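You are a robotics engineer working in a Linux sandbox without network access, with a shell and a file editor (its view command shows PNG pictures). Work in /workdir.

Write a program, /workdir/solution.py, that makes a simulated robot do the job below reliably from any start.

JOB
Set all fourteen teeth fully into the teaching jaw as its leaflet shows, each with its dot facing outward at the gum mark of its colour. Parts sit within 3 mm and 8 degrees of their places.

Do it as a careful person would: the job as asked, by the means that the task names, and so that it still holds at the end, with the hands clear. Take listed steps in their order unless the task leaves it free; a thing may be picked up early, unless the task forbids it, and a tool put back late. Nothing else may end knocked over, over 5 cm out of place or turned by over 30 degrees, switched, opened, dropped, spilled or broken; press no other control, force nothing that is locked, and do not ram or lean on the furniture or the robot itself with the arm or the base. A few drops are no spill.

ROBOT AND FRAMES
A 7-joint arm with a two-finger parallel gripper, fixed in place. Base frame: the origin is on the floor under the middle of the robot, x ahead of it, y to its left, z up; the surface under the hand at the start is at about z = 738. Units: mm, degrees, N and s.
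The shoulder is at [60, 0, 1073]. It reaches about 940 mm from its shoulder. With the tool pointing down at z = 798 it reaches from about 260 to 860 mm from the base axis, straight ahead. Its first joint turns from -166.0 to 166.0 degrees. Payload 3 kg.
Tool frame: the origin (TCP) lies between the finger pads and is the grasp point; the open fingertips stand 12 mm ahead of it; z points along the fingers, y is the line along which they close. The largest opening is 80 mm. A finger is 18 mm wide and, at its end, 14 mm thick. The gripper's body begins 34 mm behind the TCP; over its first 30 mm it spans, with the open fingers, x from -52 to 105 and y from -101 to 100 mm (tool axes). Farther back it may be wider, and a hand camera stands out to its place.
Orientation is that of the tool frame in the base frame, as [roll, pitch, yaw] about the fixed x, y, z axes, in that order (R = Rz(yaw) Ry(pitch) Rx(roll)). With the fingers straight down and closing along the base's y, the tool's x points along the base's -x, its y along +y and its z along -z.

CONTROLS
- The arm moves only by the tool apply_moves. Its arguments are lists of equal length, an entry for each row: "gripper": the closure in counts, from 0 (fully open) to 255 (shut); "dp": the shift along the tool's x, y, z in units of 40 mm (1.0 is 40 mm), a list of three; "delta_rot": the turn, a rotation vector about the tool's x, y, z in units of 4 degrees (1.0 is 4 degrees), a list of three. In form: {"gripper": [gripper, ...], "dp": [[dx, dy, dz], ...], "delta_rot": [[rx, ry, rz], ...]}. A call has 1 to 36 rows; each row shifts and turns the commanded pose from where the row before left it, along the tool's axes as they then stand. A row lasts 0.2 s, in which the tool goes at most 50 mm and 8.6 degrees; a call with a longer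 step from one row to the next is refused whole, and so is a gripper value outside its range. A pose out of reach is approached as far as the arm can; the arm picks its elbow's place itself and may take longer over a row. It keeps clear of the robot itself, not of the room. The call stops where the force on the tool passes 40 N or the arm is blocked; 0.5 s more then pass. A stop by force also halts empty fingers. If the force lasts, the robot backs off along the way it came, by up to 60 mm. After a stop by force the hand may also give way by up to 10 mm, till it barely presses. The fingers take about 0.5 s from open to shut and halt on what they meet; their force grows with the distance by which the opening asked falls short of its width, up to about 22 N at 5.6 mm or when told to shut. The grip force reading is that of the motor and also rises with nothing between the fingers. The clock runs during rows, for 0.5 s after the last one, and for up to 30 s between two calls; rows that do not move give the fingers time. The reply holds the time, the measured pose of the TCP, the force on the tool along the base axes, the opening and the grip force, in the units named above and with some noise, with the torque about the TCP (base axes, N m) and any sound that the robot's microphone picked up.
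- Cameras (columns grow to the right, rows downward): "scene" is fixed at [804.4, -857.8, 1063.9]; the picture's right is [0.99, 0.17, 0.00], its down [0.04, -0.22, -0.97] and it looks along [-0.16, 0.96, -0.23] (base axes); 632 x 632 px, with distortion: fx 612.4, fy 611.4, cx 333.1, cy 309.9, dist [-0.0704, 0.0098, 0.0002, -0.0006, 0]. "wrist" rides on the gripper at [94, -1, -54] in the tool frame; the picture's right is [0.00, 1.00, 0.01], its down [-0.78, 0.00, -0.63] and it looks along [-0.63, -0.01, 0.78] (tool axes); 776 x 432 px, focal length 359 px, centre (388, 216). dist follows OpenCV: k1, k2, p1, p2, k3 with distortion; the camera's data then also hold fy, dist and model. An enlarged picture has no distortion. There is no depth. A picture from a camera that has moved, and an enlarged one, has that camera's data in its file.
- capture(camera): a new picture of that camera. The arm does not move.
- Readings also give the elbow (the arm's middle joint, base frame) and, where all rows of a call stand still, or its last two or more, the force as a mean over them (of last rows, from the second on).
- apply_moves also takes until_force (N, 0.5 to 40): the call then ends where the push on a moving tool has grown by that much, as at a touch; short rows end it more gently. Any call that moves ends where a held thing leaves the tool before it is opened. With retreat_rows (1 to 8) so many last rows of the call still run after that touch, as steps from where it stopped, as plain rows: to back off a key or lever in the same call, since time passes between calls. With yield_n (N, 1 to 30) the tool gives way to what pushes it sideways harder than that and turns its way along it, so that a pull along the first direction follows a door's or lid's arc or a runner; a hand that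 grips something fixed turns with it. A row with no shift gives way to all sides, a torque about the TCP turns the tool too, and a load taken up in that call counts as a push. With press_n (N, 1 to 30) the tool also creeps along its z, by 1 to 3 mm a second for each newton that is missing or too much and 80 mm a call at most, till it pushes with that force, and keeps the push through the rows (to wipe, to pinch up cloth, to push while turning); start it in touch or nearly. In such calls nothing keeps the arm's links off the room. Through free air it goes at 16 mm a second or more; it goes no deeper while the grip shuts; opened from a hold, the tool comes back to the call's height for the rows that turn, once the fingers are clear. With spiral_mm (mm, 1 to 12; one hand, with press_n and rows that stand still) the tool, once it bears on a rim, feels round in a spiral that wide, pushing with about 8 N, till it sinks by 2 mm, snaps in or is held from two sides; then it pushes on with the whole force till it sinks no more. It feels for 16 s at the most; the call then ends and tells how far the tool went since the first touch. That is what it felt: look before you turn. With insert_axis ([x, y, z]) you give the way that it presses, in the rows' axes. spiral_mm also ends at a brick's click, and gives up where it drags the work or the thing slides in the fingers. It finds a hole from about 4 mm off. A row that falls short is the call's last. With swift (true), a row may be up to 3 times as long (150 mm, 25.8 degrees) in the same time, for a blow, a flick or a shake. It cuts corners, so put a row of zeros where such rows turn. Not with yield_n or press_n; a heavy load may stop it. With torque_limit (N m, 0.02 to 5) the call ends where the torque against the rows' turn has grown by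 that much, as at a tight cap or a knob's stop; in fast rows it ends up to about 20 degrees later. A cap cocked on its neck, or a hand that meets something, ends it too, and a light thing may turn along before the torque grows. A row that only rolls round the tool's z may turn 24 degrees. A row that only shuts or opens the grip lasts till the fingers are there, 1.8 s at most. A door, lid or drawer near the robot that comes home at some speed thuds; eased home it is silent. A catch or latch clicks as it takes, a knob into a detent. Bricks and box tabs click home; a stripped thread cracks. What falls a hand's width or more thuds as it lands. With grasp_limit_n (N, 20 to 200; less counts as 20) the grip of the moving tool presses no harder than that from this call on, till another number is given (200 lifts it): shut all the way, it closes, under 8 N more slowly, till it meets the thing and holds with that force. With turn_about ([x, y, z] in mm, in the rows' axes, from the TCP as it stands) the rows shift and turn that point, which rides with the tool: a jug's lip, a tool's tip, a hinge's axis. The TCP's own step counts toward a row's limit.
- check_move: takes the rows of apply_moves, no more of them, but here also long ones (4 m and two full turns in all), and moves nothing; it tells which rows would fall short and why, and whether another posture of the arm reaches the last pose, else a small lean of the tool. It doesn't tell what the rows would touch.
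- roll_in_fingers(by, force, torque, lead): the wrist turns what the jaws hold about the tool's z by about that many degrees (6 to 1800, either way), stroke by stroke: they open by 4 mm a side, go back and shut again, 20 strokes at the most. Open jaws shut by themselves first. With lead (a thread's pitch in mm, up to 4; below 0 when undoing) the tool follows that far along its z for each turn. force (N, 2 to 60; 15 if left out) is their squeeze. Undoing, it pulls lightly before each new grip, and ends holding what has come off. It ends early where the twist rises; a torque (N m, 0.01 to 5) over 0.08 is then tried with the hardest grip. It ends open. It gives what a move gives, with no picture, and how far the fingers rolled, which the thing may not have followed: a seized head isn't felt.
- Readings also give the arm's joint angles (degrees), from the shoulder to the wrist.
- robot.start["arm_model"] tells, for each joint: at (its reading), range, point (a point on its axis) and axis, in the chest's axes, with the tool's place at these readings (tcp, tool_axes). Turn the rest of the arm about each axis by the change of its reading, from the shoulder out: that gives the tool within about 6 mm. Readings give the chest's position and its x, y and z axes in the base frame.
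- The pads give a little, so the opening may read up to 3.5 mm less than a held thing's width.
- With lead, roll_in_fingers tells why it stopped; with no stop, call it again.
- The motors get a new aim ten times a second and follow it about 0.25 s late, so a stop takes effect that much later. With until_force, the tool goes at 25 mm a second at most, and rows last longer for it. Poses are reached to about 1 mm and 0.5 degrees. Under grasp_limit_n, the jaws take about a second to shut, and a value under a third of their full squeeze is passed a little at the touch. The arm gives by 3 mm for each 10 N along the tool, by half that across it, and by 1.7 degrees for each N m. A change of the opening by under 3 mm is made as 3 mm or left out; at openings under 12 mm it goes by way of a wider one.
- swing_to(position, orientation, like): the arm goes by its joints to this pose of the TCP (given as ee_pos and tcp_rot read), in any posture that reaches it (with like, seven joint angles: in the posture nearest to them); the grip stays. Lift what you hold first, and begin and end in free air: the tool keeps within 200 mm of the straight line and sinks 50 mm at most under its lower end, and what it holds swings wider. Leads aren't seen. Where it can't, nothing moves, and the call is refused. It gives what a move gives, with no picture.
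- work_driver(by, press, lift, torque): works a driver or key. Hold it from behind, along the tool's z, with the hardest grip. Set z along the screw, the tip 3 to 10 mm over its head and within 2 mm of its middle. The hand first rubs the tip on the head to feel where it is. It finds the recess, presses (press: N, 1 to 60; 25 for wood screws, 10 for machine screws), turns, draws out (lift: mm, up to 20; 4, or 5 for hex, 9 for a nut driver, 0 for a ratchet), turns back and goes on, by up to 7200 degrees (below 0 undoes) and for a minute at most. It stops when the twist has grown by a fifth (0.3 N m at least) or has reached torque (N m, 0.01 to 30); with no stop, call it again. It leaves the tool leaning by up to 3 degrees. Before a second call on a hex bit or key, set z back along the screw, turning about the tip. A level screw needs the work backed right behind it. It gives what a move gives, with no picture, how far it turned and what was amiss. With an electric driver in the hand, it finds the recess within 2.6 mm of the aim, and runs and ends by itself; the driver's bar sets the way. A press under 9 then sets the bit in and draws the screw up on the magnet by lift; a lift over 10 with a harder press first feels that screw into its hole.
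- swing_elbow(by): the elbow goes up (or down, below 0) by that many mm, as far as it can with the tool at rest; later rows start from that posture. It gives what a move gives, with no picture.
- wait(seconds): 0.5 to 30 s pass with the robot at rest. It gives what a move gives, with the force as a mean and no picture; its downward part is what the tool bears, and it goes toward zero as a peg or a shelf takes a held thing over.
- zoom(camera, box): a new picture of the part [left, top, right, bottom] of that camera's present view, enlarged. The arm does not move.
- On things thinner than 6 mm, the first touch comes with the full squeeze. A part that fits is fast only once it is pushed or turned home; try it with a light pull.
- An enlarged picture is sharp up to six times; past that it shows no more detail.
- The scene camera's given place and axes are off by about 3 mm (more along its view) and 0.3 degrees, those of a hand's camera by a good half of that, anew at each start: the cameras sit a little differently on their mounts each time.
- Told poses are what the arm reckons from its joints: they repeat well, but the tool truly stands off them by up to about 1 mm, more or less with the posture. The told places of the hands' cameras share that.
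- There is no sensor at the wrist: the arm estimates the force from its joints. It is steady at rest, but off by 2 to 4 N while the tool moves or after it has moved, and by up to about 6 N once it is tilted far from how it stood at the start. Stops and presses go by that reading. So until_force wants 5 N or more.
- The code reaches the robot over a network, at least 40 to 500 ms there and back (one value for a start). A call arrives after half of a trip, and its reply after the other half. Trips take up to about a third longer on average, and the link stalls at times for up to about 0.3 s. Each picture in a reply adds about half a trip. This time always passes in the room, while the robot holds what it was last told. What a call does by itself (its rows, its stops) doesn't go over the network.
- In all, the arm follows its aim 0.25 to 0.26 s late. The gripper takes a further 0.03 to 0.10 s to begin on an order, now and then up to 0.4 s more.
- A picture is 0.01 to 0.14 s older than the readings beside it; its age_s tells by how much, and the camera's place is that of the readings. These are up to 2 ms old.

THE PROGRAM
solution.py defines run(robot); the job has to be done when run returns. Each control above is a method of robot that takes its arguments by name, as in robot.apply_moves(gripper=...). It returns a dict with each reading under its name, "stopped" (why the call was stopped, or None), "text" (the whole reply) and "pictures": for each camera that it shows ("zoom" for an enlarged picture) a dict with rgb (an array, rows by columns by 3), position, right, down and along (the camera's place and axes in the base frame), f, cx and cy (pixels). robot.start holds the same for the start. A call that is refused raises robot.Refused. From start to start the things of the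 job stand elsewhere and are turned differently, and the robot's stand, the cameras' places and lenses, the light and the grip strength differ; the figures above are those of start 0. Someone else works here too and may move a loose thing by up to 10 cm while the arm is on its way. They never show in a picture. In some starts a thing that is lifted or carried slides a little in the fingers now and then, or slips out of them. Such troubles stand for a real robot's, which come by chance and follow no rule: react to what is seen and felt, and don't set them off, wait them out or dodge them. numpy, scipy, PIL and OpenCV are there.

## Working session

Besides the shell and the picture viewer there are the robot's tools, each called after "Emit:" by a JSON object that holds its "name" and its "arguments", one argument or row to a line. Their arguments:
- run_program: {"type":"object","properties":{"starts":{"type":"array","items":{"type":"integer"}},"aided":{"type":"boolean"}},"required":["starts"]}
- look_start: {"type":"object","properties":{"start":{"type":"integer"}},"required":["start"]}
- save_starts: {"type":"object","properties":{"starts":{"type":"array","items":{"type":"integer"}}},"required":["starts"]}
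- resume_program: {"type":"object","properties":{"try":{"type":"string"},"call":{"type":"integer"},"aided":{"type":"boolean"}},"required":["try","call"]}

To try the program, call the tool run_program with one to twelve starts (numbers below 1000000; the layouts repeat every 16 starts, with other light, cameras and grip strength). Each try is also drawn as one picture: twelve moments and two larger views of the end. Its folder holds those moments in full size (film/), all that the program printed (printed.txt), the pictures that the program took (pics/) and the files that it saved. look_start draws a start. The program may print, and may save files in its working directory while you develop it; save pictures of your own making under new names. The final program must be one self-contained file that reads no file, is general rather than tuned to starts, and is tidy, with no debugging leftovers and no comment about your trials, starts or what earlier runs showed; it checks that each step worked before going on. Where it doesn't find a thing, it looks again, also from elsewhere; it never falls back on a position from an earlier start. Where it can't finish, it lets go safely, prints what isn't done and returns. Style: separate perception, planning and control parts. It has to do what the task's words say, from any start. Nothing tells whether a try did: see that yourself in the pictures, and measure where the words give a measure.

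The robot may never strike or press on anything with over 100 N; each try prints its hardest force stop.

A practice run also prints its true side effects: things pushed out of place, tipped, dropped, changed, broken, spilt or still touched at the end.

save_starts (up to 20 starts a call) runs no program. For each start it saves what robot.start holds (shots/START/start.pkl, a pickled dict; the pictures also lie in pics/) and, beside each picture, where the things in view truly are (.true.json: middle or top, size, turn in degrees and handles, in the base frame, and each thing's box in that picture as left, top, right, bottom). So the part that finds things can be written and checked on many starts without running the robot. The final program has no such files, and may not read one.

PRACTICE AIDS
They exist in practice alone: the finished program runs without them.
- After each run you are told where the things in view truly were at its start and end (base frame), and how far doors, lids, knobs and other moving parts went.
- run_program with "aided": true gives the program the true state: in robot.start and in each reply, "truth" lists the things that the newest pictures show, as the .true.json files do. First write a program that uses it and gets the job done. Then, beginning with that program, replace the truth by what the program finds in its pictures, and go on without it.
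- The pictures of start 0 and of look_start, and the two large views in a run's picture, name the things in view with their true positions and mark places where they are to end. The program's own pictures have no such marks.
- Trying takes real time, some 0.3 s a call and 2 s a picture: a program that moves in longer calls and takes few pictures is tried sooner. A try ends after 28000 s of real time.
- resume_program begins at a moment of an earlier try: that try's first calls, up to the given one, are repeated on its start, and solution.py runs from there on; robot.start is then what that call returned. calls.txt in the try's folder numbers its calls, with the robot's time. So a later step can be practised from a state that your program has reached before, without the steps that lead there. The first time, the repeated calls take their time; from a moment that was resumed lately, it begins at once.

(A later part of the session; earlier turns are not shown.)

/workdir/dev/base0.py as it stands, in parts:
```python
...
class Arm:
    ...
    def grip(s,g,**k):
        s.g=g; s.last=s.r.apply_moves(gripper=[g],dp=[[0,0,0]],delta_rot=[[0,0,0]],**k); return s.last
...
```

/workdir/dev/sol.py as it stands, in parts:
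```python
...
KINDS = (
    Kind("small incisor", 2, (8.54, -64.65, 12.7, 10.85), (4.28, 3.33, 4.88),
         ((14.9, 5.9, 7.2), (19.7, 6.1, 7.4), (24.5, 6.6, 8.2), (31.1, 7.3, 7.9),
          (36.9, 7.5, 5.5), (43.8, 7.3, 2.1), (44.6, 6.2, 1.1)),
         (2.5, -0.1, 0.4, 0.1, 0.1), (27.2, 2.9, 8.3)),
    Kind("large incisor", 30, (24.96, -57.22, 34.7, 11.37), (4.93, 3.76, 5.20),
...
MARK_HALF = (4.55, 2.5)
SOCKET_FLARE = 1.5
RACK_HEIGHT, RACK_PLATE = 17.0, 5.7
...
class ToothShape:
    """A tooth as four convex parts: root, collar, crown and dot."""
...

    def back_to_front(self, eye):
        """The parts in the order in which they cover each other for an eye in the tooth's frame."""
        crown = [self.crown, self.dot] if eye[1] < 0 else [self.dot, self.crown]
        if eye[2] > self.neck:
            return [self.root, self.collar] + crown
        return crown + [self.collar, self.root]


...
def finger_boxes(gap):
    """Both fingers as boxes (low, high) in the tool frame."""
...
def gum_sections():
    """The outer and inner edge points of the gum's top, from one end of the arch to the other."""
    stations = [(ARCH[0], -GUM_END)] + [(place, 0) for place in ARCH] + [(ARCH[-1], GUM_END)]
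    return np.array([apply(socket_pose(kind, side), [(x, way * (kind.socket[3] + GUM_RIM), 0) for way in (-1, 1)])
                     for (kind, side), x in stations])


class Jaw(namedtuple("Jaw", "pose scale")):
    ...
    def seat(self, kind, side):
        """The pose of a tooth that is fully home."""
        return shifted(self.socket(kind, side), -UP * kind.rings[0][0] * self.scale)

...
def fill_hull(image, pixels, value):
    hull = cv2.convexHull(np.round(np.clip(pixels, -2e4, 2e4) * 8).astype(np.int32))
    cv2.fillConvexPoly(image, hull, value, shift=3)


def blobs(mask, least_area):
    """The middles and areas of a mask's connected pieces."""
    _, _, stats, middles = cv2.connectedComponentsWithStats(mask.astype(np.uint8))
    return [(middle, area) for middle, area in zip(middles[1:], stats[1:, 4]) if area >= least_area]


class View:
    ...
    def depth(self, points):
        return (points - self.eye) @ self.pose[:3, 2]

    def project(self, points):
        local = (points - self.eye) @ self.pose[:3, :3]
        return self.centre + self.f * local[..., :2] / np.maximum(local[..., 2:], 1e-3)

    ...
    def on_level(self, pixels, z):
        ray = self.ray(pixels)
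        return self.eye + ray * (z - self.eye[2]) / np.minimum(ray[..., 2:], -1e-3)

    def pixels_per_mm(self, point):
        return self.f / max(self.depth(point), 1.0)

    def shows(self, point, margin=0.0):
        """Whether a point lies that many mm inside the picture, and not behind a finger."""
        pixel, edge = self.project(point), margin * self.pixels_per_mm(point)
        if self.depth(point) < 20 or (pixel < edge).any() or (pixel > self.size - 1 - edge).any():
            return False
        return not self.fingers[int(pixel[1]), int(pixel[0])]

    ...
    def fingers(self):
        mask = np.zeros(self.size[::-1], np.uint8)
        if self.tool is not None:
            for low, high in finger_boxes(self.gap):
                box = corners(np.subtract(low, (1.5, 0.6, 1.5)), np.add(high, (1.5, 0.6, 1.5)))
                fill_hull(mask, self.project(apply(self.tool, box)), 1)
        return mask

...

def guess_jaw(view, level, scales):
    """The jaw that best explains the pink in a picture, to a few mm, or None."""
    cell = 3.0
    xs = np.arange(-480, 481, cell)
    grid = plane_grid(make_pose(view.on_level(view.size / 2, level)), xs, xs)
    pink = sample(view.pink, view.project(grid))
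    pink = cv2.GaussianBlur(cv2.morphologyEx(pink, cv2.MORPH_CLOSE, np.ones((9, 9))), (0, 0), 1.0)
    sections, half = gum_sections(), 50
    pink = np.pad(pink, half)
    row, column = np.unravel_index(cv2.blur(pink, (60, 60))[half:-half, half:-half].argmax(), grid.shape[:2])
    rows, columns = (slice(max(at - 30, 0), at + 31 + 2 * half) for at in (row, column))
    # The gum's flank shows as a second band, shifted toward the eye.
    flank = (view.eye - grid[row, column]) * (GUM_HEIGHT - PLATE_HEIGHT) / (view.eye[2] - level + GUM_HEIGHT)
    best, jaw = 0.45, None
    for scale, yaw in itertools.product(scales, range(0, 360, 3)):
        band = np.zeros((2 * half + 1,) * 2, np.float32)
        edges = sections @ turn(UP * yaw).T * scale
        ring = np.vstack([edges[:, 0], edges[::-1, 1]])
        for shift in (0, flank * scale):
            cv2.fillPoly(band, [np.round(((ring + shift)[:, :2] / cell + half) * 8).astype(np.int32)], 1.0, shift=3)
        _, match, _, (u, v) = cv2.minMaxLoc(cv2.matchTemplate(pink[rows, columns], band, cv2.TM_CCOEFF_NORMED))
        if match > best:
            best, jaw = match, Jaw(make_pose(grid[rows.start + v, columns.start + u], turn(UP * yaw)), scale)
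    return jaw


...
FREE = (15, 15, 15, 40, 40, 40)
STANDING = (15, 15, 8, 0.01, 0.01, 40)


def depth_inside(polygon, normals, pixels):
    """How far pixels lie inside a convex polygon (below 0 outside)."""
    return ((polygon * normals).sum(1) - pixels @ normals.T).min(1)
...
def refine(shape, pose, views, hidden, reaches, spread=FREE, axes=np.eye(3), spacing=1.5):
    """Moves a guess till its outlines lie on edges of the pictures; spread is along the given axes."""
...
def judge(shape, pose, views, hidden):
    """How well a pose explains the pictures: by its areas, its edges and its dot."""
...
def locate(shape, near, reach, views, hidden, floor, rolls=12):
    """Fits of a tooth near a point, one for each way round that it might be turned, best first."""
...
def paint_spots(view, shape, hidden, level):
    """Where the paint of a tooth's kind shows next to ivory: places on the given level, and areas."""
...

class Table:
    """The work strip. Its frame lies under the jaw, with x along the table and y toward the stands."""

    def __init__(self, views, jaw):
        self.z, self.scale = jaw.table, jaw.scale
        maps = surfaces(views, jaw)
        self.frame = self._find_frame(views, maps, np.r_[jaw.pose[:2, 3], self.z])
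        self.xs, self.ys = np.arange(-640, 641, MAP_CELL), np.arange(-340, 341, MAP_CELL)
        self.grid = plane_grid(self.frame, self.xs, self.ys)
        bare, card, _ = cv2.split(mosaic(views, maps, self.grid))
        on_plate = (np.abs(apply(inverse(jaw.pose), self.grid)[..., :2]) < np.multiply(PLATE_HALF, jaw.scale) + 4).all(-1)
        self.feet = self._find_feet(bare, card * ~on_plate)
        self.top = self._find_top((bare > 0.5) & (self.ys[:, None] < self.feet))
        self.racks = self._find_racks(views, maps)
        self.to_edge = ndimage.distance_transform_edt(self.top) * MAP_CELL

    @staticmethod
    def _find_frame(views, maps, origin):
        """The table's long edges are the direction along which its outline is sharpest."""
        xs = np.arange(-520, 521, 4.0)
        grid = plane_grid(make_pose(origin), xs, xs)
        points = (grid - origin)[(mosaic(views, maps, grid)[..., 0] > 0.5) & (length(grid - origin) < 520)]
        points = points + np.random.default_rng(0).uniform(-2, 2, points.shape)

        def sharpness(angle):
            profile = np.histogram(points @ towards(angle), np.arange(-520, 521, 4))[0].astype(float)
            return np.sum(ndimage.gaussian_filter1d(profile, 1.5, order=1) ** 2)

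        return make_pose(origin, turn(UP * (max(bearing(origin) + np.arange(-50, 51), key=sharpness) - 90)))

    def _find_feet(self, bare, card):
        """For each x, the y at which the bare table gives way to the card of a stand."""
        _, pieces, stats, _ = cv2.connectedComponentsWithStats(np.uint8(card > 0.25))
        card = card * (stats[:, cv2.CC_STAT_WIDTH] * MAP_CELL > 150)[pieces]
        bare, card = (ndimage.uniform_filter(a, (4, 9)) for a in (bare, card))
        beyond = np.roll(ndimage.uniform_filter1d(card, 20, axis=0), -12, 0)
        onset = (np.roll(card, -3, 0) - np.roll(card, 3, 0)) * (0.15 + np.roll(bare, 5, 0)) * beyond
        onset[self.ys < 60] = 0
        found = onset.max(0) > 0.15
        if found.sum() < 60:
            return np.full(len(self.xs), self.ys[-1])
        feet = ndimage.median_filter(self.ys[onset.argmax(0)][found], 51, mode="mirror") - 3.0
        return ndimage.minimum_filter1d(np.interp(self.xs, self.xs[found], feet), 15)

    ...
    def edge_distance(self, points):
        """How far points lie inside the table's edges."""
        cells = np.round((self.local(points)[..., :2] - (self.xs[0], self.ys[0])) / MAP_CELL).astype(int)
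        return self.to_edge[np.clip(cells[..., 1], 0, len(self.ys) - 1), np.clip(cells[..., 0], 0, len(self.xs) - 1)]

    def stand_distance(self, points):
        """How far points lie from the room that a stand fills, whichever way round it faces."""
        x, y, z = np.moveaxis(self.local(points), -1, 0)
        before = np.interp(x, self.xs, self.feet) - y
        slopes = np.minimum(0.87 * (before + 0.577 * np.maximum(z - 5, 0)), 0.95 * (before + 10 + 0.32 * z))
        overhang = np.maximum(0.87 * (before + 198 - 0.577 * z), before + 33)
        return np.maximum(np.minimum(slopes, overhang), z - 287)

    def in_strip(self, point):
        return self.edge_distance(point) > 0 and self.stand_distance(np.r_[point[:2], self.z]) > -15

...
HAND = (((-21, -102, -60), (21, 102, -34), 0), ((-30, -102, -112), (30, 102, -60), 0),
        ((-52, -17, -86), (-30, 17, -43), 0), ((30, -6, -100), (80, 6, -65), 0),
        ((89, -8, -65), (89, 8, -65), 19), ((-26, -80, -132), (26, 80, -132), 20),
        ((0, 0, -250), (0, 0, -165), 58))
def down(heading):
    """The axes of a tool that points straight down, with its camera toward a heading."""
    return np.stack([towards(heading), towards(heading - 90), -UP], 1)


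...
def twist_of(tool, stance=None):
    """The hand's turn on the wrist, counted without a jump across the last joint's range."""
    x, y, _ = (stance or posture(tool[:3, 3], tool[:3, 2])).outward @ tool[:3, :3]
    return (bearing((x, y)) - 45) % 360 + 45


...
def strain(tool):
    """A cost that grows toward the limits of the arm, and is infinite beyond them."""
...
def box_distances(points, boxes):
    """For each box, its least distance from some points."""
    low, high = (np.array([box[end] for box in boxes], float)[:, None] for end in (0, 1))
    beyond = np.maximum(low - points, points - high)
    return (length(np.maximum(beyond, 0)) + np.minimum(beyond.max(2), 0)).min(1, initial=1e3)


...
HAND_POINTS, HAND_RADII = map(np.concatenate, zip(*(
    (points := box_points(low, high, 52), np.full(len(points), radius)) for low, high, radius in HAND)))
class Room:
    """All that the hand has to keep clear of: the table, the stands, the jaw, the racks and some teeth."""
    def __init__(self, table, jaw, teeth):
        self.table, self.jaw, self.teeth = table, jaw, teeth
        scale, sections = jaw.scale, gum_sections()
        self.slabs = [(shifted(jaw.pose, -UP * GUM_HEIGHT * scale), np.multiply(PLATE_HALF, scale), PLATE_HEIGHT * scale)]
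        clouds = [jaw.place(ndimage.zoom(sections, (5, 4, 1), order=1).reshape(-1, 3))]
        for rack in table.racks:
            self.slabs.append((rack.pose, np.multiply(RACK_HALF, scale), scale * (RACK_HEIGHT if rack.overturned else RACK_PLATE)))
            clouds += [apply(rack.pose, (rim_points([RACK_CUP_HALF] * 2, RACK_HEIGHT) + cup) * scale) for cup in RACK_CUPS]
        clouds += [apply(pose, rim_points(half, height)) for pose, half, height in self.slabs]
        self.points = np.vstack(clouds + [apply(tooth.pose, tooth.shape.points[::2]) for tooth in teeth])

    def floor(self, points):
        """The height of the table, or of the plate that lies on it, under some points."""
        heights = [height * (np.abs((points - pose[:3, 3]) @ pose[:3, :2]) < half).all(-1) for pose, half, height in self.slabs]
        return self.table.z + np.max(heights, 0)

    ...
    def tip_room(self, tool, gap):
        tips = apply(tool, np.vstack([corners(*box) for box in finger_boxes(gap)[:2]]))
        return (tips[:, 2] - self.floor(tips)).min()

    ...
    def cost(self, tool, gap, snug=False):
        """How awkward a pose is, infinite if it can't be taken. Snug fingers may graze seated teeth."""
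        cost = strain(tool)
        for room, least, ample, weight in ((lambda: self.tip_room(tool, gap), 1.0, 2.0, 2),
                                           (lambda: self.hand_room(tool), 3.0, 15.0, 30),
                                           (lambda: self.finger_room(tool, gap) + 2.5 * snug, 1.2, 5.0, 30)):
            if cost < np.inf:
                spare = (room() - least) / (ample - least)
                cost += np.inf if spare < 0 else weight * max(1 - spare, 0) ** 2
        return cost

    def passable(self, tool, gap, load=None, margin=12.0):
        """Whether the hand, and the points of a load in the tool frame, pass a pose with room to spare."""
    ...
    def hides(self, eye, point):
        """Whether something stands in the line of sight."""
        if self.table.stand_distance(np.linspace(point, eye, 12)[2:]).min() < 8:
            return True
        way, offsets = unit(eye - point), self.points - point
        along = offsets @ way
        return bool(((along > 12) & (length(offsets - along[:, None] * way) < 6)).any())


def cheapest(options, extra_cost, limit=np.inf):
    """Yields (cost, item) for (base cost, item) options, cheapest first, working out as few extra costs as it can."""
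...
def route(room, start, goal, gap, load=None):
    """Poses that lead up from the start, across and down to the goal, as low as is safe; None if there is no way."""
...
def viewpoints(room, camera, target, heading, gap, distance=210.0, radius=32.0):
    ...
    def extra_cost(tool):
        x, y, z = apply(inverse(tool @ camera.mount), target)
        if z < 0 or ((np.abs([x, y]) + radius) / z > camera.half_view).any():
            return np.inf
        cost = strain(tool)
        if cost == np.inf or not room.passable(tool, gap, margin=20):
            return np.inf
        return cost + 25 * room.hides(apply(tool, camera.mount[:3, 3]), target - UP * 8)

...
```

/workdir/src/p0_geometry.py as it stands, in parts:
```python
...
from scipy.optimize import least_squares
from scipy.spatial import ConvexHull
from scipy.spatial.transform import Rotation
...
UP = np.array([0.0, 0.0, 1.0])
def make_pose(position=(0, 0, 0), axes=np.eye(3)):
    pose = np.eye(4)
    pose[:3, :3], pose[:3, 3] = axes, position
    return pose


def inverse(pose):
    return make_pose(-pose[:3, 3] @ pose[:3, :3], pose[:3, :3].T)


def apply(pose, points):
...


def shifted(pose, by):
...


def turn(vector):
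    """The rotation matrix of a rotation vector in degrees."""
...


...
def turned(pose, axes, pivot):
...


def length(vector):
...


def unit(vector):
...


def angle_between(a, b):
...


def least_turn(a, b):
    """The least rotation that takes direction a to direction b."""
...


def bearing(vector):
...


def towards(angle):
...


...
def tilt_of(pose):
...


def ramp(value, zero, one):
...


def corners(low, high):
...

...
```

```bash
cd /workdir && cat > src/p6_world.py <<'E'
# =============================================================================================
# Perception: teeth among the other things
# =============================================================================================


class Tooth:
    """A tooth and where it is believed to be. side is 1 or -1 once it sits in the jaw."""

    def __init__(self, shape, pose):
        self.shape, self.kind, self.pose = shape, shape.kind, pose
        self.side = None

    @property
    def middle(self):
        return apply(self.pose, self.shape.middle)

    @property
    def points(self):
        points = self.shape.points
        return apply(self.pose, points[points[:, 2] >= self.shape.root_length] if self.side else points)


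def gum_pieces(jaw):
    sections = jaw.place(gum_sections())
    return [np.vstack(pair) for pair in zip(sections, sections[1:])]


def covered(view, things, point=None):
    """The part of a picture that the fingers and some convex things cover; given a point, only things before it."""
    mask = view.fingers.copy()
    for points in things:
        before = point is None or length((points.mean(0) - view.eye)[:2]) < length((point - view.eye)[:2])
        if before and view.depth(points).min() > 10:
            fill_hull(mask, view.project(points), 1)
    return mask


def spread_views(views, table, point, most):
    """A few of the views that show a point: near ones, at a slant, and from different sides."""
    def merit(view):
        way = view.eye - point
        apart = min([angle_between(way, other.eye - point) for other in chosen] + [35])
        return apart * min(angle_between(way, UP), 40) * view.pixels_per_mm(point) ** 0.5 / length(way)

    chosen = []
    left = [view for view in views if view.shows(point, 25) and table.in_sight(view.eye, point)]
    while left and len(chosen) < most:
        left.sort(key=merit)
        chosen.append(left.pop())
    return chosen


def find_teeth(shape, views, table, jaw, seated):
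    """The fits of the loose teeth of one kind that some pictures show, best first."""
    things = gum_pieces(jaw) + [tooth.points for tooth in seated]
    spots = [(point, area) for view in views for point, area in paint_spots(view, shape, covered(view, things), table.z + 12)
             if table.in_strip(point) and table.in_sight(view.eye, point)]
    fits = []
    for _ in range(8):
        if not spots:
            break
        points, areas = map(np.array, zip(*spots))
        near = length(points[:, None] - points) < 18
        group = near[(near @ np.sqrt(areas)).argmax()]
        spots = [spot for spot, taken in zip(spots, group) if not taken]
        place = np.average(points[group], 0, areas[group]) + UP * 10
        chosen = spread_views(views, table, place, 4)
        if len(chosen) > 1:
            fits += locate(shape, place, 24, chosen, [covered(view, things, place) for view in chosen], table.z, 8)[:1]
    taken, distinct = [tooth.middle for tooth in seated], []
    for fit in sorted(fits, key=lambda fit: -fit.score):
        middle = apply(fit.pose, shape.middle)
        if all(length(middle - other) > 14 for other in taken):
            taken.append(middle)
            distinct.append(fit)
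    return distinct


def fit_held(shape, guess, view):
    """The fit of a tooth in the fingers, which may have slid or swung from where it was gripped."""
    views, hidden, axes = [view], [view.fingers], view.tool[:3, :3]
    kept = judge(shape, refine(shape, guess, views, hidden, (2, 1.2, 0.7), GRIPPED, axes), views, hidden)
    fits = []
    for swing, (x, z) in itertools.product((0, -15, 15), ((0, 0), (0, 5), (0, -5), (5, 5), (-5, -5))):
        pose = shifted(turned(guess, turn(axes[:, 1] * swing), view.tool[:3, 3]), axes @ (x, 0, z))
        fits.append(judge(shape, refine(shape, pose, views, hidden, (4, 3, 2, 1.2, 0.7, 0.7), SLID, axes), views, hidden))
    slid = max(fits, key=lambda fit: fit.score)
    return slid if slid.score > kept.score + 0.12 else kept


def fit_seated(shape, seat, view, neighbours):
    """The fit of a tooth in its socket, of which only the collar and the crown show."""
    shape = shape.without_root()
    views, hidden = [view], [covered(view, [tooth.points for tooth in neighbours], seat[:3, 3])]
    poses = [refine(shape, shifted(seat, UP * rise), views, hidden, (3, 2, 1.2, 0.7), SOCKETED) for rise in (0, 5, 10)]
    return max((judge(shape, pose, views, hidden) for pose in poses), key=lambda fit: fit.score)


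E
python - <<'E'
p='/workdir/src/p4_toothfit.py'; s=open(p).read()
s=s.replace('''STANDING = (15, 15, 8, 0.01, 0.01, 40)
''','''STANDING = (15, 15, 8, 0.01, 0.01, 40)
GRIPPED = (0.4, 0.4, 0.4, 1.5, 0.6, 0.6)
SLID = (6, 1, 6, 10, 20, 5)
SOCKETED = (0.15, 0.15, 8, 1, 1, 2)
''')
open(p,'w').write(s)
p='/workdir/src/p1_shapes.py'; s=open(p).read()
s=s.replace('''    def back_to_front(self, eye):''','''    def without_root(self):
        shape = ToothShape(self.kind, self.scale)
        shape.root = None
        return shape

    def back_to_front(self, eye):''')
s=s.replace('''        if eye[2] > self.neck:
            return [self.root, self.collar] + crown
        return crown + [self.collar, self.root]
''','''        base = [part for part in (self.root, self.collar) if part]
        return base + crown if eye[2] > self.neck else crown + base[::-1]
''')
s=s.replace("-UP * kind.rings[0][0] * self.scale)","-UP * SOCKET_DEPTH * self.scale)").replace("SOCKET_FLARE = 1.5","SOCKET_DEPTH = 13.7")
open(p,'w').write(s)
p='/workdir/src/p5_table.py'; s=open(p).read()
s=s.replace('''    def in_strip(self, point):''','''    def in_sight(self, eye, point):
        return self.stand_distance(np.linspace(point, eye, 12)[2:]).min() > 0

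    def in_strip(self, point):''')
s=s.replace('''        self.frame = self._find_frame(views, maps, np.r_[jaw.pose[:2, 3], self.z])
''','''        self.frame = table_frame(views, maps, jaw)
''')
a=s.index("    @staticmethod\n    def _find_frame"); b=s.index("    def _find_feet")
body=s[a:b]; s=s[:a]+s[b:]
body='\n'.join(l[4:] for l in body.split('\n')[1:]).replace("def _find_frame(views, maps, origin):","def table_frame(views, maps, jaw):").replace("    xs = np.arange(-520, 521, 4.0)","    origin, xs = np.r_[jaw.pose[:2, 3], jaw.table], np.arange(-520, 521, 4.0)")
s=s.replace("class Table:",body+"\nclass Table:")
open(p,'w').write(s)
p='/workdir/src/p7_room.py'; s=open(p).read()
s=s.replace('''        if self.table.stand_distance(np.linspace(point, eye, 12)[2:]).min() < 8:
            return True
''','').replace("return bool(((along > 12) & (length(offsets - along[:, None] * way) < 6)).any())","return ((along > 12) & (length(offsets - along[:, None] * way) < 6)).any()")
s=s.replace('''        if cost == np.inf or not room.passable(tool, gap, margin=20):
            return np.inf
        return cost + 25 * room.hides(apply(tool, camera.mount[:3, 3]), target - UP * 8)''','''        if cost == np.inf or not room.table.in_sight(eye, target) or not room.passable(tool, gap, margin=20):
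            return np.inf
        return cost + 25 * room.hides(eye, target - UP * 8)''').replace('''        cost = strain(tool)
        if cost == np.inf or not room.table''','''        cost, eye = strain(tool), apply(tool, camera.mount[:3, 3])
        if cost == np.inf or not room.table''')
s=s.replace("[apply(tooth.pose, tooth.shape.points[::2]) for tooth in teeth]","[tooth.points[::2] for tooth in teeth]")
open(p,'w').write(s)
p='/workdir/src/p3_jaw.py'; s=open(p).read()
s=s.replace('''def guess_jaw(''','''def pink_places(view, level):
    """Places within the arm's reach at which a picture shows something pink, the largest first."""
    found = blobs(cv2.morphologyEx(view.pink, cv2.MORPH_CLOSE, np.ones((7, 7))) > 0.5, 60)
    places = [view.on_level(pixel, level) for pixel, _ in sorted(found, key=lambda blob: -blob[1])]
    return [place for place in places if 300 < length(place[:2]) < 950]


def guess_jaw(''')
open(p,'w').write(s)
E
cat > src/p8_plan.py <<'E'
# =============================================================================================
# Planning: grasps, and where to take a tooth
# =============================================================================================

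PAD_MIDDLE = 3.0
RELEASE = 6.0

# held is the tooth's pose in the tool frame; goal is its pose when let go; side is None short of the jaw.
Grasp = namedtuple("Grasp", "tool held width opening")
Plan = namedtuple("Plan", "grasp goal side")


def is_upright(pose):
    return tilt_of(pose) < 1


class Planner:
    """Finds ways to take one tooth: into its socket if the grip allows, else to a better place on the table."""

    def __init__(self, room, shape, avoid=None):
        self.room, self.shape, self.avoid = room, shape, avoid
        self.sides = {1, -1} - {tooth.side for tooth in room.teeth if tooth.kind is shape.kind}

    def plans(self, pose):
        """Yields plans, the most direct first."""
        if self.avoid is None:
            yield from itertools.islice(self._into_jaw(pose, 50), 6)
        yield from itertools.islice(self._onto_table(pose, upright=True), 6)
        if self.avoid is None:
            yield from itertools.islice(self._into_jaw(pose, np.inf), 6)
        if not is_upright(pose):
            yield from itertools.islice(self._onto_table(pose, upright=False), 6)

    def _grips(self, pose):
        """(cost, closing heading, contact in the tooth's frame) of the ways to squeeze a tooth with level fingers."""
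        first = bearing(pose[:3, 1]) if abs(pose[2, 2]) > 0.98 else bearing(pose[:3, 2]) + 90
        for heading in first + np.arange(0, 360, 15):
            x, y, z = np.abs(towards(heading) @ pose[:3, :3])
            askew, cornered = np.degrees(np.arcsin(min(z, 1))), 45 - abs(bearing((x, y)) - 45)
            if askew > 78:
                yield 35, heading, self.shape.middle
            elif askew < 31:
                heights = ((0, 28), (2, 31), (10, 34)) if pose[2, 2] > 0.8 else ((0, 28), (4, 24), (6, 32), (20, 17), (30, 9))
                for cost, height in heights:
                    yield cost + 0.8 * askew + 0.4 * cornered * abs(pose[2, 2]), heading, UP * height * self.shape.scale

    def _grasp(self, pose, heading, contact, pitch, aside, spare):
        """The grasp for one choice of the free values, or None if the pads would miss."""
        contact, axes = apply(pose, contact), down(heading + 90) @ turn((0, pitch, 0))
        tool = make_pose(contact - axes @ (aside, 0, PAD_MIDDLE), axes)
        points = apply(inverse(tool) @ pose, self.shape.points)
        opening = min(2 * np.abs(points[np.abs(points[:, 0]) < 22, 1]).max() + spare, 79)
        tool = shifted(tool, UP * max(2 - self.room.tip_room(tool, opening), 0))
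        held, contact = inverse(tool) @ pose, apply(inverse(tool), contact)
        if abs(held[1, 2]) < 0.7:
            held = turned(held, least_turn(held[:3, 2], held[:3, 2] * (1, 0, 1)), contact)
        points = apply(held, self.shape.points)
        on_pad = (np.abs(points[:, 0]) < 11) & (np.abs(points[:, 2] - PAD_MIDDLE) < 11)
        if abs(contact[0]) > 7 or contact[2] > 10 or not on_pad.any() or box_distances(points, HAND[:3]).min() < 2:
            return None
        return Grasp(tool, held, np.ptp(points[on_pad, 1]), opening)

    def _grasps(self, pose, grips, pitches, later_cost, limit=np.inf):
        """Yields grasps by their own cost and by that of what follows."""
        options = [(cost + pitch ** 2 / 60 + 2 * abs(aside) + (14 - spare), (heading, contact, pitch, aside, spare))
                   for (cost, heading, contact), pitch, aside, spare in itertools.product(grips, pitches, (0, -4, 4), (14, 7))]

        def extra_cost(choice):
            grasp = self._grasp(pose, *choice)
            cost = np.inf if grasp is None else later_cost(grasp)
            return cost if cost == np.inf else cost + self.room.cost(grasp.tool, grasp.opening)

        return (self._grasp(pose, *choice) for _, choice in cheapest(options, extra_cost, limit))

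    def seating(self, grasp):
        """The cost and side of the best socket for a tooth held this way; the camera should see the root go in."""
        def cost(side):
            seat = self.room.jaw.seat(self.shape.kind, side)
            blind = grasp.held[0, 0] * side < 0
            return self.room.cost(seat @ inverse(grasp.held), grasp.width + RELEASE, snug=True) + 4 * blind

        return min(((cost(side), side) for side in self.sides), default=(np.inf, None))

    def _into_jaw(self, pose, limit):
        """Between its neighbours a tooth can only be held by its outer and inner face."""
        if is_upright(pose):
            grips = [grip for grip in self._grips(pose) if abs(towards(grip[1]) @ pose[:3, 1]) > 0.99]
            for grasp in self._grasps(pose, grips, range(-30, 31, 6), lambda grasp: self.seating(grasp)[0], limit):
                side = self.seating(grasp)[1]
                yield Plan(grasp, self.room.jaw.seat(self.shape.kind, side), side)

    @cached_property
    def _spots(self):
        """(cost, point) of some free places on the table."""
        table = self.room.table
        points = table.grid[::6, ::6].reshape(-1, 3)
        points = points[(self.room.floor(points) == table.z) & (table.edge_distance(points) > 35)]
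        clear = cKDTree(self.room.points[:, :2]).query(points[:, :2])[0] - self.shape.radius
        stand, radius = table.stand_distance(points), length(points[:, :2])
        costs = (30 * ramp(clear, 45, 10) + 30 * ramp(table.edge_distance(points), 90, 35) + 20 * ramp(stand, 100, 40)
                 + 20 * ramp(radius, 700, 840) + 0.02 * length(points - self.room.jaw.pose[:3, 3]))
        costs[(clear < 10) | (stand < 40) | (radius < 380) | (radius > 840)] = np.inf
        if self.avoid is not None:
            costs[length(points - self.avoid) < 170] = np.inf
        spots = []
        while len(spots) < 10 and costs.min(initial=np.inf) < np.inf:
            spots.append((costs.min(), points[costs.argmin()]))
            costs[length(points - spots[-1][1]) < 40] = np.inf
        return spots

    def _resting(self, axes, spot):
        """The pose in which a tooth with these axes touches the table at a spot."""
        middle = axes @ self.shape.middle * (1, 1, 0)
        return make_pose(spot - middle - UP * (self.shape.points @ axes[2]).min(), axes)

    def _rest_axes(self, grasp, upright):
        """The axes, up to a turn about the vertical, with which a held tooth can be set on a bare table."""
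        axes = grasp.tool[:3, :3] @ grasp.held[:3, :3]
        ways = [axes[:, 2]] if abs(axes[2, 2]) < 0.8 else [grasp.tool[:3, 0], -grasp.tool[:3, 0]]
        choices = [np.eye(3)] if upright else [least_turn(axes[:, 2], unit(way * (1, 1, 0)) + 0.08 * UP) @ axes for way in ways]
        tips = np.vstack([corners(*box) for box in finger_boxes(grasp.opening)])
        tools = [self._resting(axes, np.zeros(3)) @ inverse(grasp.held) for axes in choices]
        rooms = [min((apply(tool, HAND_POINTS)[:, 2] - HAND_RADII).min(), 15 * apply(tool, tips)[:, 2].min()) for tool in tools]
        return choices[np.argmax(rooms)], max(rooms)

    def set_downs(self, grasp, upright):
        """Yields poses on the table in which a held tooth can be left, to be taken up in a better way."""
        axes, _ = self._rest_axes(grasp, upright)
        options = [(cost, self._resting(turn(UP * yaw) @ axes, spot)) for cost, spot in self._spots for yaw in range(0, 360, 20)]

        def extra_cost(goal):
            tool = goal @ inverse(grasp.held)
            cost = self.room.cost(shifted(tool, UP), grasp.opening) + abs(twist_of(tool) - twist_of(grasp.tool)) / 40
            if upright and cost < np.inf:
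                cost += min(self.room.cost(make_pose(goal[:3, 3] + UP * 31 * self.shape.scale, down(bearing(way * goal[:3, 0]))),
                                           2 * self.shape.radius + 14) for way in (1, -1))
            return cost

        return (goal for _, goal in cheapest(options, extra_cost))

    def _onto_table(self, pose, upright):
        def later_cost(grasp):
            room = self._rest_axes(grasp, upright)[1]
            return np.inf if room < 4 else 30 * ramp(room, 15, 3) ** 2

        for grasp in itertools.islice(self._grasps(pose, list(self._grips(pose)), range(-50, 51, 5), later_cost), 12):
            for goal in itertools.islice(self.set_downs(grasp, upright), 0, 40, 1 if upright else 8):
                sequel = self._into_jaw(goal, 50) if upright else self._onto_table(goal, upright=True)
                if self.avoid is not None or next(sequel, None):
                    yield Plan(grasp, goal, None)
                    break


E
sed -i 's/from scipy.spatial import ConvexHull/from scipy.spatial import cKDTree/' src/p0_geometry.py
cat > dev/t_plan.py <<'E'
import sys,pickle,time,os; sys.path.insert(0,'dev')
from sol import *; from data import *
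np.set_printoptions(precision=0,suppress=True,linewidth=170)
def world(s):
    T,jaw,V=views(s); tb=Table(V[:5],jaw); f=f'/tmp/w{s}.pkl'
    if not os.path.exists(f):
        o=[]
        for i,(kind,name) in enumerate(zip(KINDS,NAMES)):
            sh=ToothShape(kind,jaw.scale)
            for t in [t for t in T if t['name']==name]:
                c=np.array(t['centre'])
                if t['tilt']<3: p=make_pose([*c[:2],jaw.table+t['foot_top_z'][0]-T[0]['foot_top_z'][0]],turn(UP*t['yaw']))
                else:
                    vs=spread_views(V[:10],tb,c,4); p=locate(sh,c,10,vs,[v.fingers for v in vs],tb.z)[0].pose
                o.append((i,p))
        pickle.dump(o,open(f,'wb'))
    return tb,jaw,[Tooth(ToothShape(KINDS[i],jaw.scale),p) for i,p in pickle.load(open(f,'rb'))]
def describe(t,plan):
    g=plan.grasp; c=apply(inverse(g.held),(0,0,3)); tool=plan.goal@inverse(g.held)
    return 'h%2d phi%3d pitch%+3d open+%d -> %s tilt%d toolpitch%+3d'%(c[2]/t.shape.scale,bearing(np.abs(g.held[1,:2])),np.degrees(np.arcsin(g.tool[2,0])),g.opening-g.width,plan.side or plan.goal[:2,3],tilt_of(plan.goal),np.degrees(np.arcsin(tool[2,0])))
if __name__=='__main__':
  for s in map(int,sys.argv[1:]):
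    tb,jaw,teeth=world(s); print('start',s,len(teeth))
    for t in teeth:
        for k in range(4):
            t0=time.time(); room=Room(tb,jaw,[o for o in teeth if o is not t]); plan=next(Planner(room,t.shape).plans(t.pose),None); dt=time.time()-t0
            if plan is None: print('  ',t.kind.name,t.middle,int(tilt_of(t.pose)),'NO PLAN %.1fs'%dt); t.side=({1,-1}-{o.side for o in teeth if o.kind is t.kind}).pop(); t.pose=jaw.seat(t.kind,t.side); break
            t0=time.time(); r=route(room,plan.grasp.tool,shifted(plan.goal@inverse(plan.grasp.held),UP*55),plan.grasp.width,apply(plan.grasp.held,t.shape.points)); dr=time.time()-t0
            if not plan.side or r is None or dt>1 or dr>1 or abs(plan.grasp.tool[2,0])>.05: print('  ',t.kind.name,t.middle,int(tilt_of(t.pose)),describe(t,plan),'%.1fs'%dt,r and len(r),'%.1fs'%dr)
            t.pose,t.side=plan.goal,plan.side
            if t.side: break
E
./build.sh; export OMP_NUM_THREADS=1; (timeout 500 python dev/t_plan.py 0 2 3 6 > /tmp/a.txt 2>&1 &  timeout 500 python dev/t_plan.py 7 10 11 15 > /tmp/b.txt 2>&1; wait); cat /tmp/a.txt /tmp/b.txt
```

```text
numpy/_core/fromnumeric.py:3860: RuntimeWarning: Mean of empty slice.
  return _methods._mean(a, axis=axis, dtype=dtype,
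numpy/_core/_methods.py:144: RuntimeWarning: invalid value encountered in scalar divide
  ret = ret.dtype.type(ret / rcount)
Traceback (most recent call last):
  File "/workdir/dev/t_plan.py", line 23, in <module>
    tb,jaw,teeth=world(s); print('start',s,len(teeth))
                 ~~~~~^^^
  File "/workdir/dev/t_plan.py", line 14, in world
    vs=spread_views(V[:10],tb,c,4); p=locate(sh,c,10,vs,[v.fingers for v in vs],tb.z)[0].pose
                                      ~~~~~~~~~~~~~~~~~~~~~~~~~~~~~~~~~~~~~~~~~~~~~~~^^^
IndexError: list index out of range
start 7 14
   small incisor [386.   562.   757.64] 0 h33 phi  0 pitch +0 open+7 -> [334.5  335.02] tilt0 toolpitch +0 1.3s 12 0.0s
   small incisor [811.   297.   757.64] 0 h28 phi 90 pitch-12 open+14 -> 1 tilt0 toolpitch-12 0.1s 19 0.1s
   large incisor [438.  542.  758.1] 0 h27 phi  0 pitch -5 open+13 -> [334.5  335.02] tilt0 toolpitch -5 0.5s 13 0.0s
   large incisor [334.5  335.02 758.1 ] 0 h28 phi 89 pitch +6 open+14 -> -1 tilt0 toolpitch +6 0.0s 12 0.0s
   small premolar [824.   172.   763.68] 0 h31 phi 89 pitch +6 open+14 -> 1 tilt0 toolpitch +6 0.0s 12 0.0s
   small premolar [359.   598.   756.68] 0 h28 phi  0 pitch +0 open+14 -> [369.75 320.99] tilt0 toolpitch +0 0.5s 15 0.0s
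   small premolar [369.75 320.99 756.68] 0 h28 phi 90 pitch +6 open+14 -> -1 tilt0 toolpitch +6 0.0s 10 0.0s
   large premolar [450.   485.   762.95] 0 h28 phi  0 pitch +0 open+13 -> [369.75 320.99] tilt0 toolpitch +0 0.8s 11 0.0s
   small molar [931.    55.   754.18] 0 h28 phi 75 pitch+35 open+14 -> [352.84 319.55] tilt0 toolpitch+35 2.7s 30 0.1s
start 10 14
   small incisor [841.    46.   773.53] 0 h28 phi 90 pitch-12 open+14 -> 1 tilt0 toolpitch-12 0.0s 25 0.1s
   large incisor [941.34 -64.61 754.56] 86 h17 phi 31 pitch+39 open+41 -> [234.6  414.69] tilt85 toolpitch+40 6.5s 38 0.1s
   large incisor [255.55 399.31 757.84] 85 h32 phi 32 pitch-20 open+20 -> [391.17 278.54] tilt0 toolpitch+65 0.8s 34 0.0s
   large incisor [490.   295.   773.99] 0 h31 phi 90 pitch +6 open+14 -> -1 tilt0 toolpitch +6 0.0s 38 0.1s
   canine [ 827.  -216.   776.1] 0 h28 phi 90 pitch+12 open+14 -> -1 tilt0 toolpitch+12 0.0s 25 0.1s
   small premolar [467.   382.   779.56] 0 h28 phi 89 pitch+24 open+14 -> -1 tilt0 toolpitch+24 0.1s 29 0.1s
   large premolar [626.3  -30.07 757.68] 82 h28 phi 81 pitch-25 open+14 -> [297.23 387.68] tilt0 toolpitch+57 0.1s 26 0.1s
   small molar [730.18 106.98 769.66] 44 h27 phi 49 pitch +5 open+16 -> [312.88 369.49] tilt0 toolpitch+48 0.1s 24 0.0s
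start 11 14
   large incisor [ 771.   -119.    775.61] 0 h27 phi 90 pitch +6 open+14 -> -1 tilt0 toolpitch +6 0.1s 25 0.1s
   large premolar [324.   371.   767.63] 0 h31 phi 89 pitch -6 open+14 -> 1 tilt0 toolpitch -6 0.1s 25 0.1s
   large molar [384.   486.   772.79] 0 h27 phi  0 pitch +0 open+14 -> [354.05 250.51] tilt0 toolpitch +0 0.7s 12 0.0s
   small molar [739.    73.   765.99] 0 h27 phi  0 pitch +0 open+14 -> [354.05 250.51] tilt0 toolpitch +0 0.6s 21 0.0s
start 15 14
   small incisor [ 758.   -169.    762.93] 0 h27 phi 90 pitch-12 open+14 -> -1 tilt0 toolpitch-12 0.0s 45 0.1s
   large incisor [857.    30.   763.37] 0 h28 phi 89 pitch-12 open+14 -> 1 tilt0 toolpitch-12 0.2s 20 0.1s
   large incisor [291.   298.   763.37] 0 h28 phi 89 pitch +6 open+14 -> -1 tilt0 toolpitch +6 0.0s 26 0.1s
   canine [395.   505.   765.39] 0 h28 phi 90 pitch -6 open+14 -> 1 tilt0 toolpitch -6 0.0s 19 0.1s
   canine [805.    98.   765.39] 0 h28 phi 89 pitch +6 open+14 -> -1 tilt0 toolpitch +6 0.0s 20 0.1s
   large premolar [465.53 330.19 756.21] 55 h32 phi  9 pitch +0 open+14 -> [333.88 257.78] tilt0 toolpitch+55 0.1s 18 0.0s
   large molar [437.   462.   760.43] 0 h28 phi  0 pitch +0 open+14 -> [325.91 248.8 ] tilt0 toolpitch +0 0.7s 13 0.0s
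   large molar [325.91 248.8  760.43] 0 h28 phi 90 pitch -6 open+14 -> 1 tilt0 toolpitch -6 0.0s 17 0.1s
```

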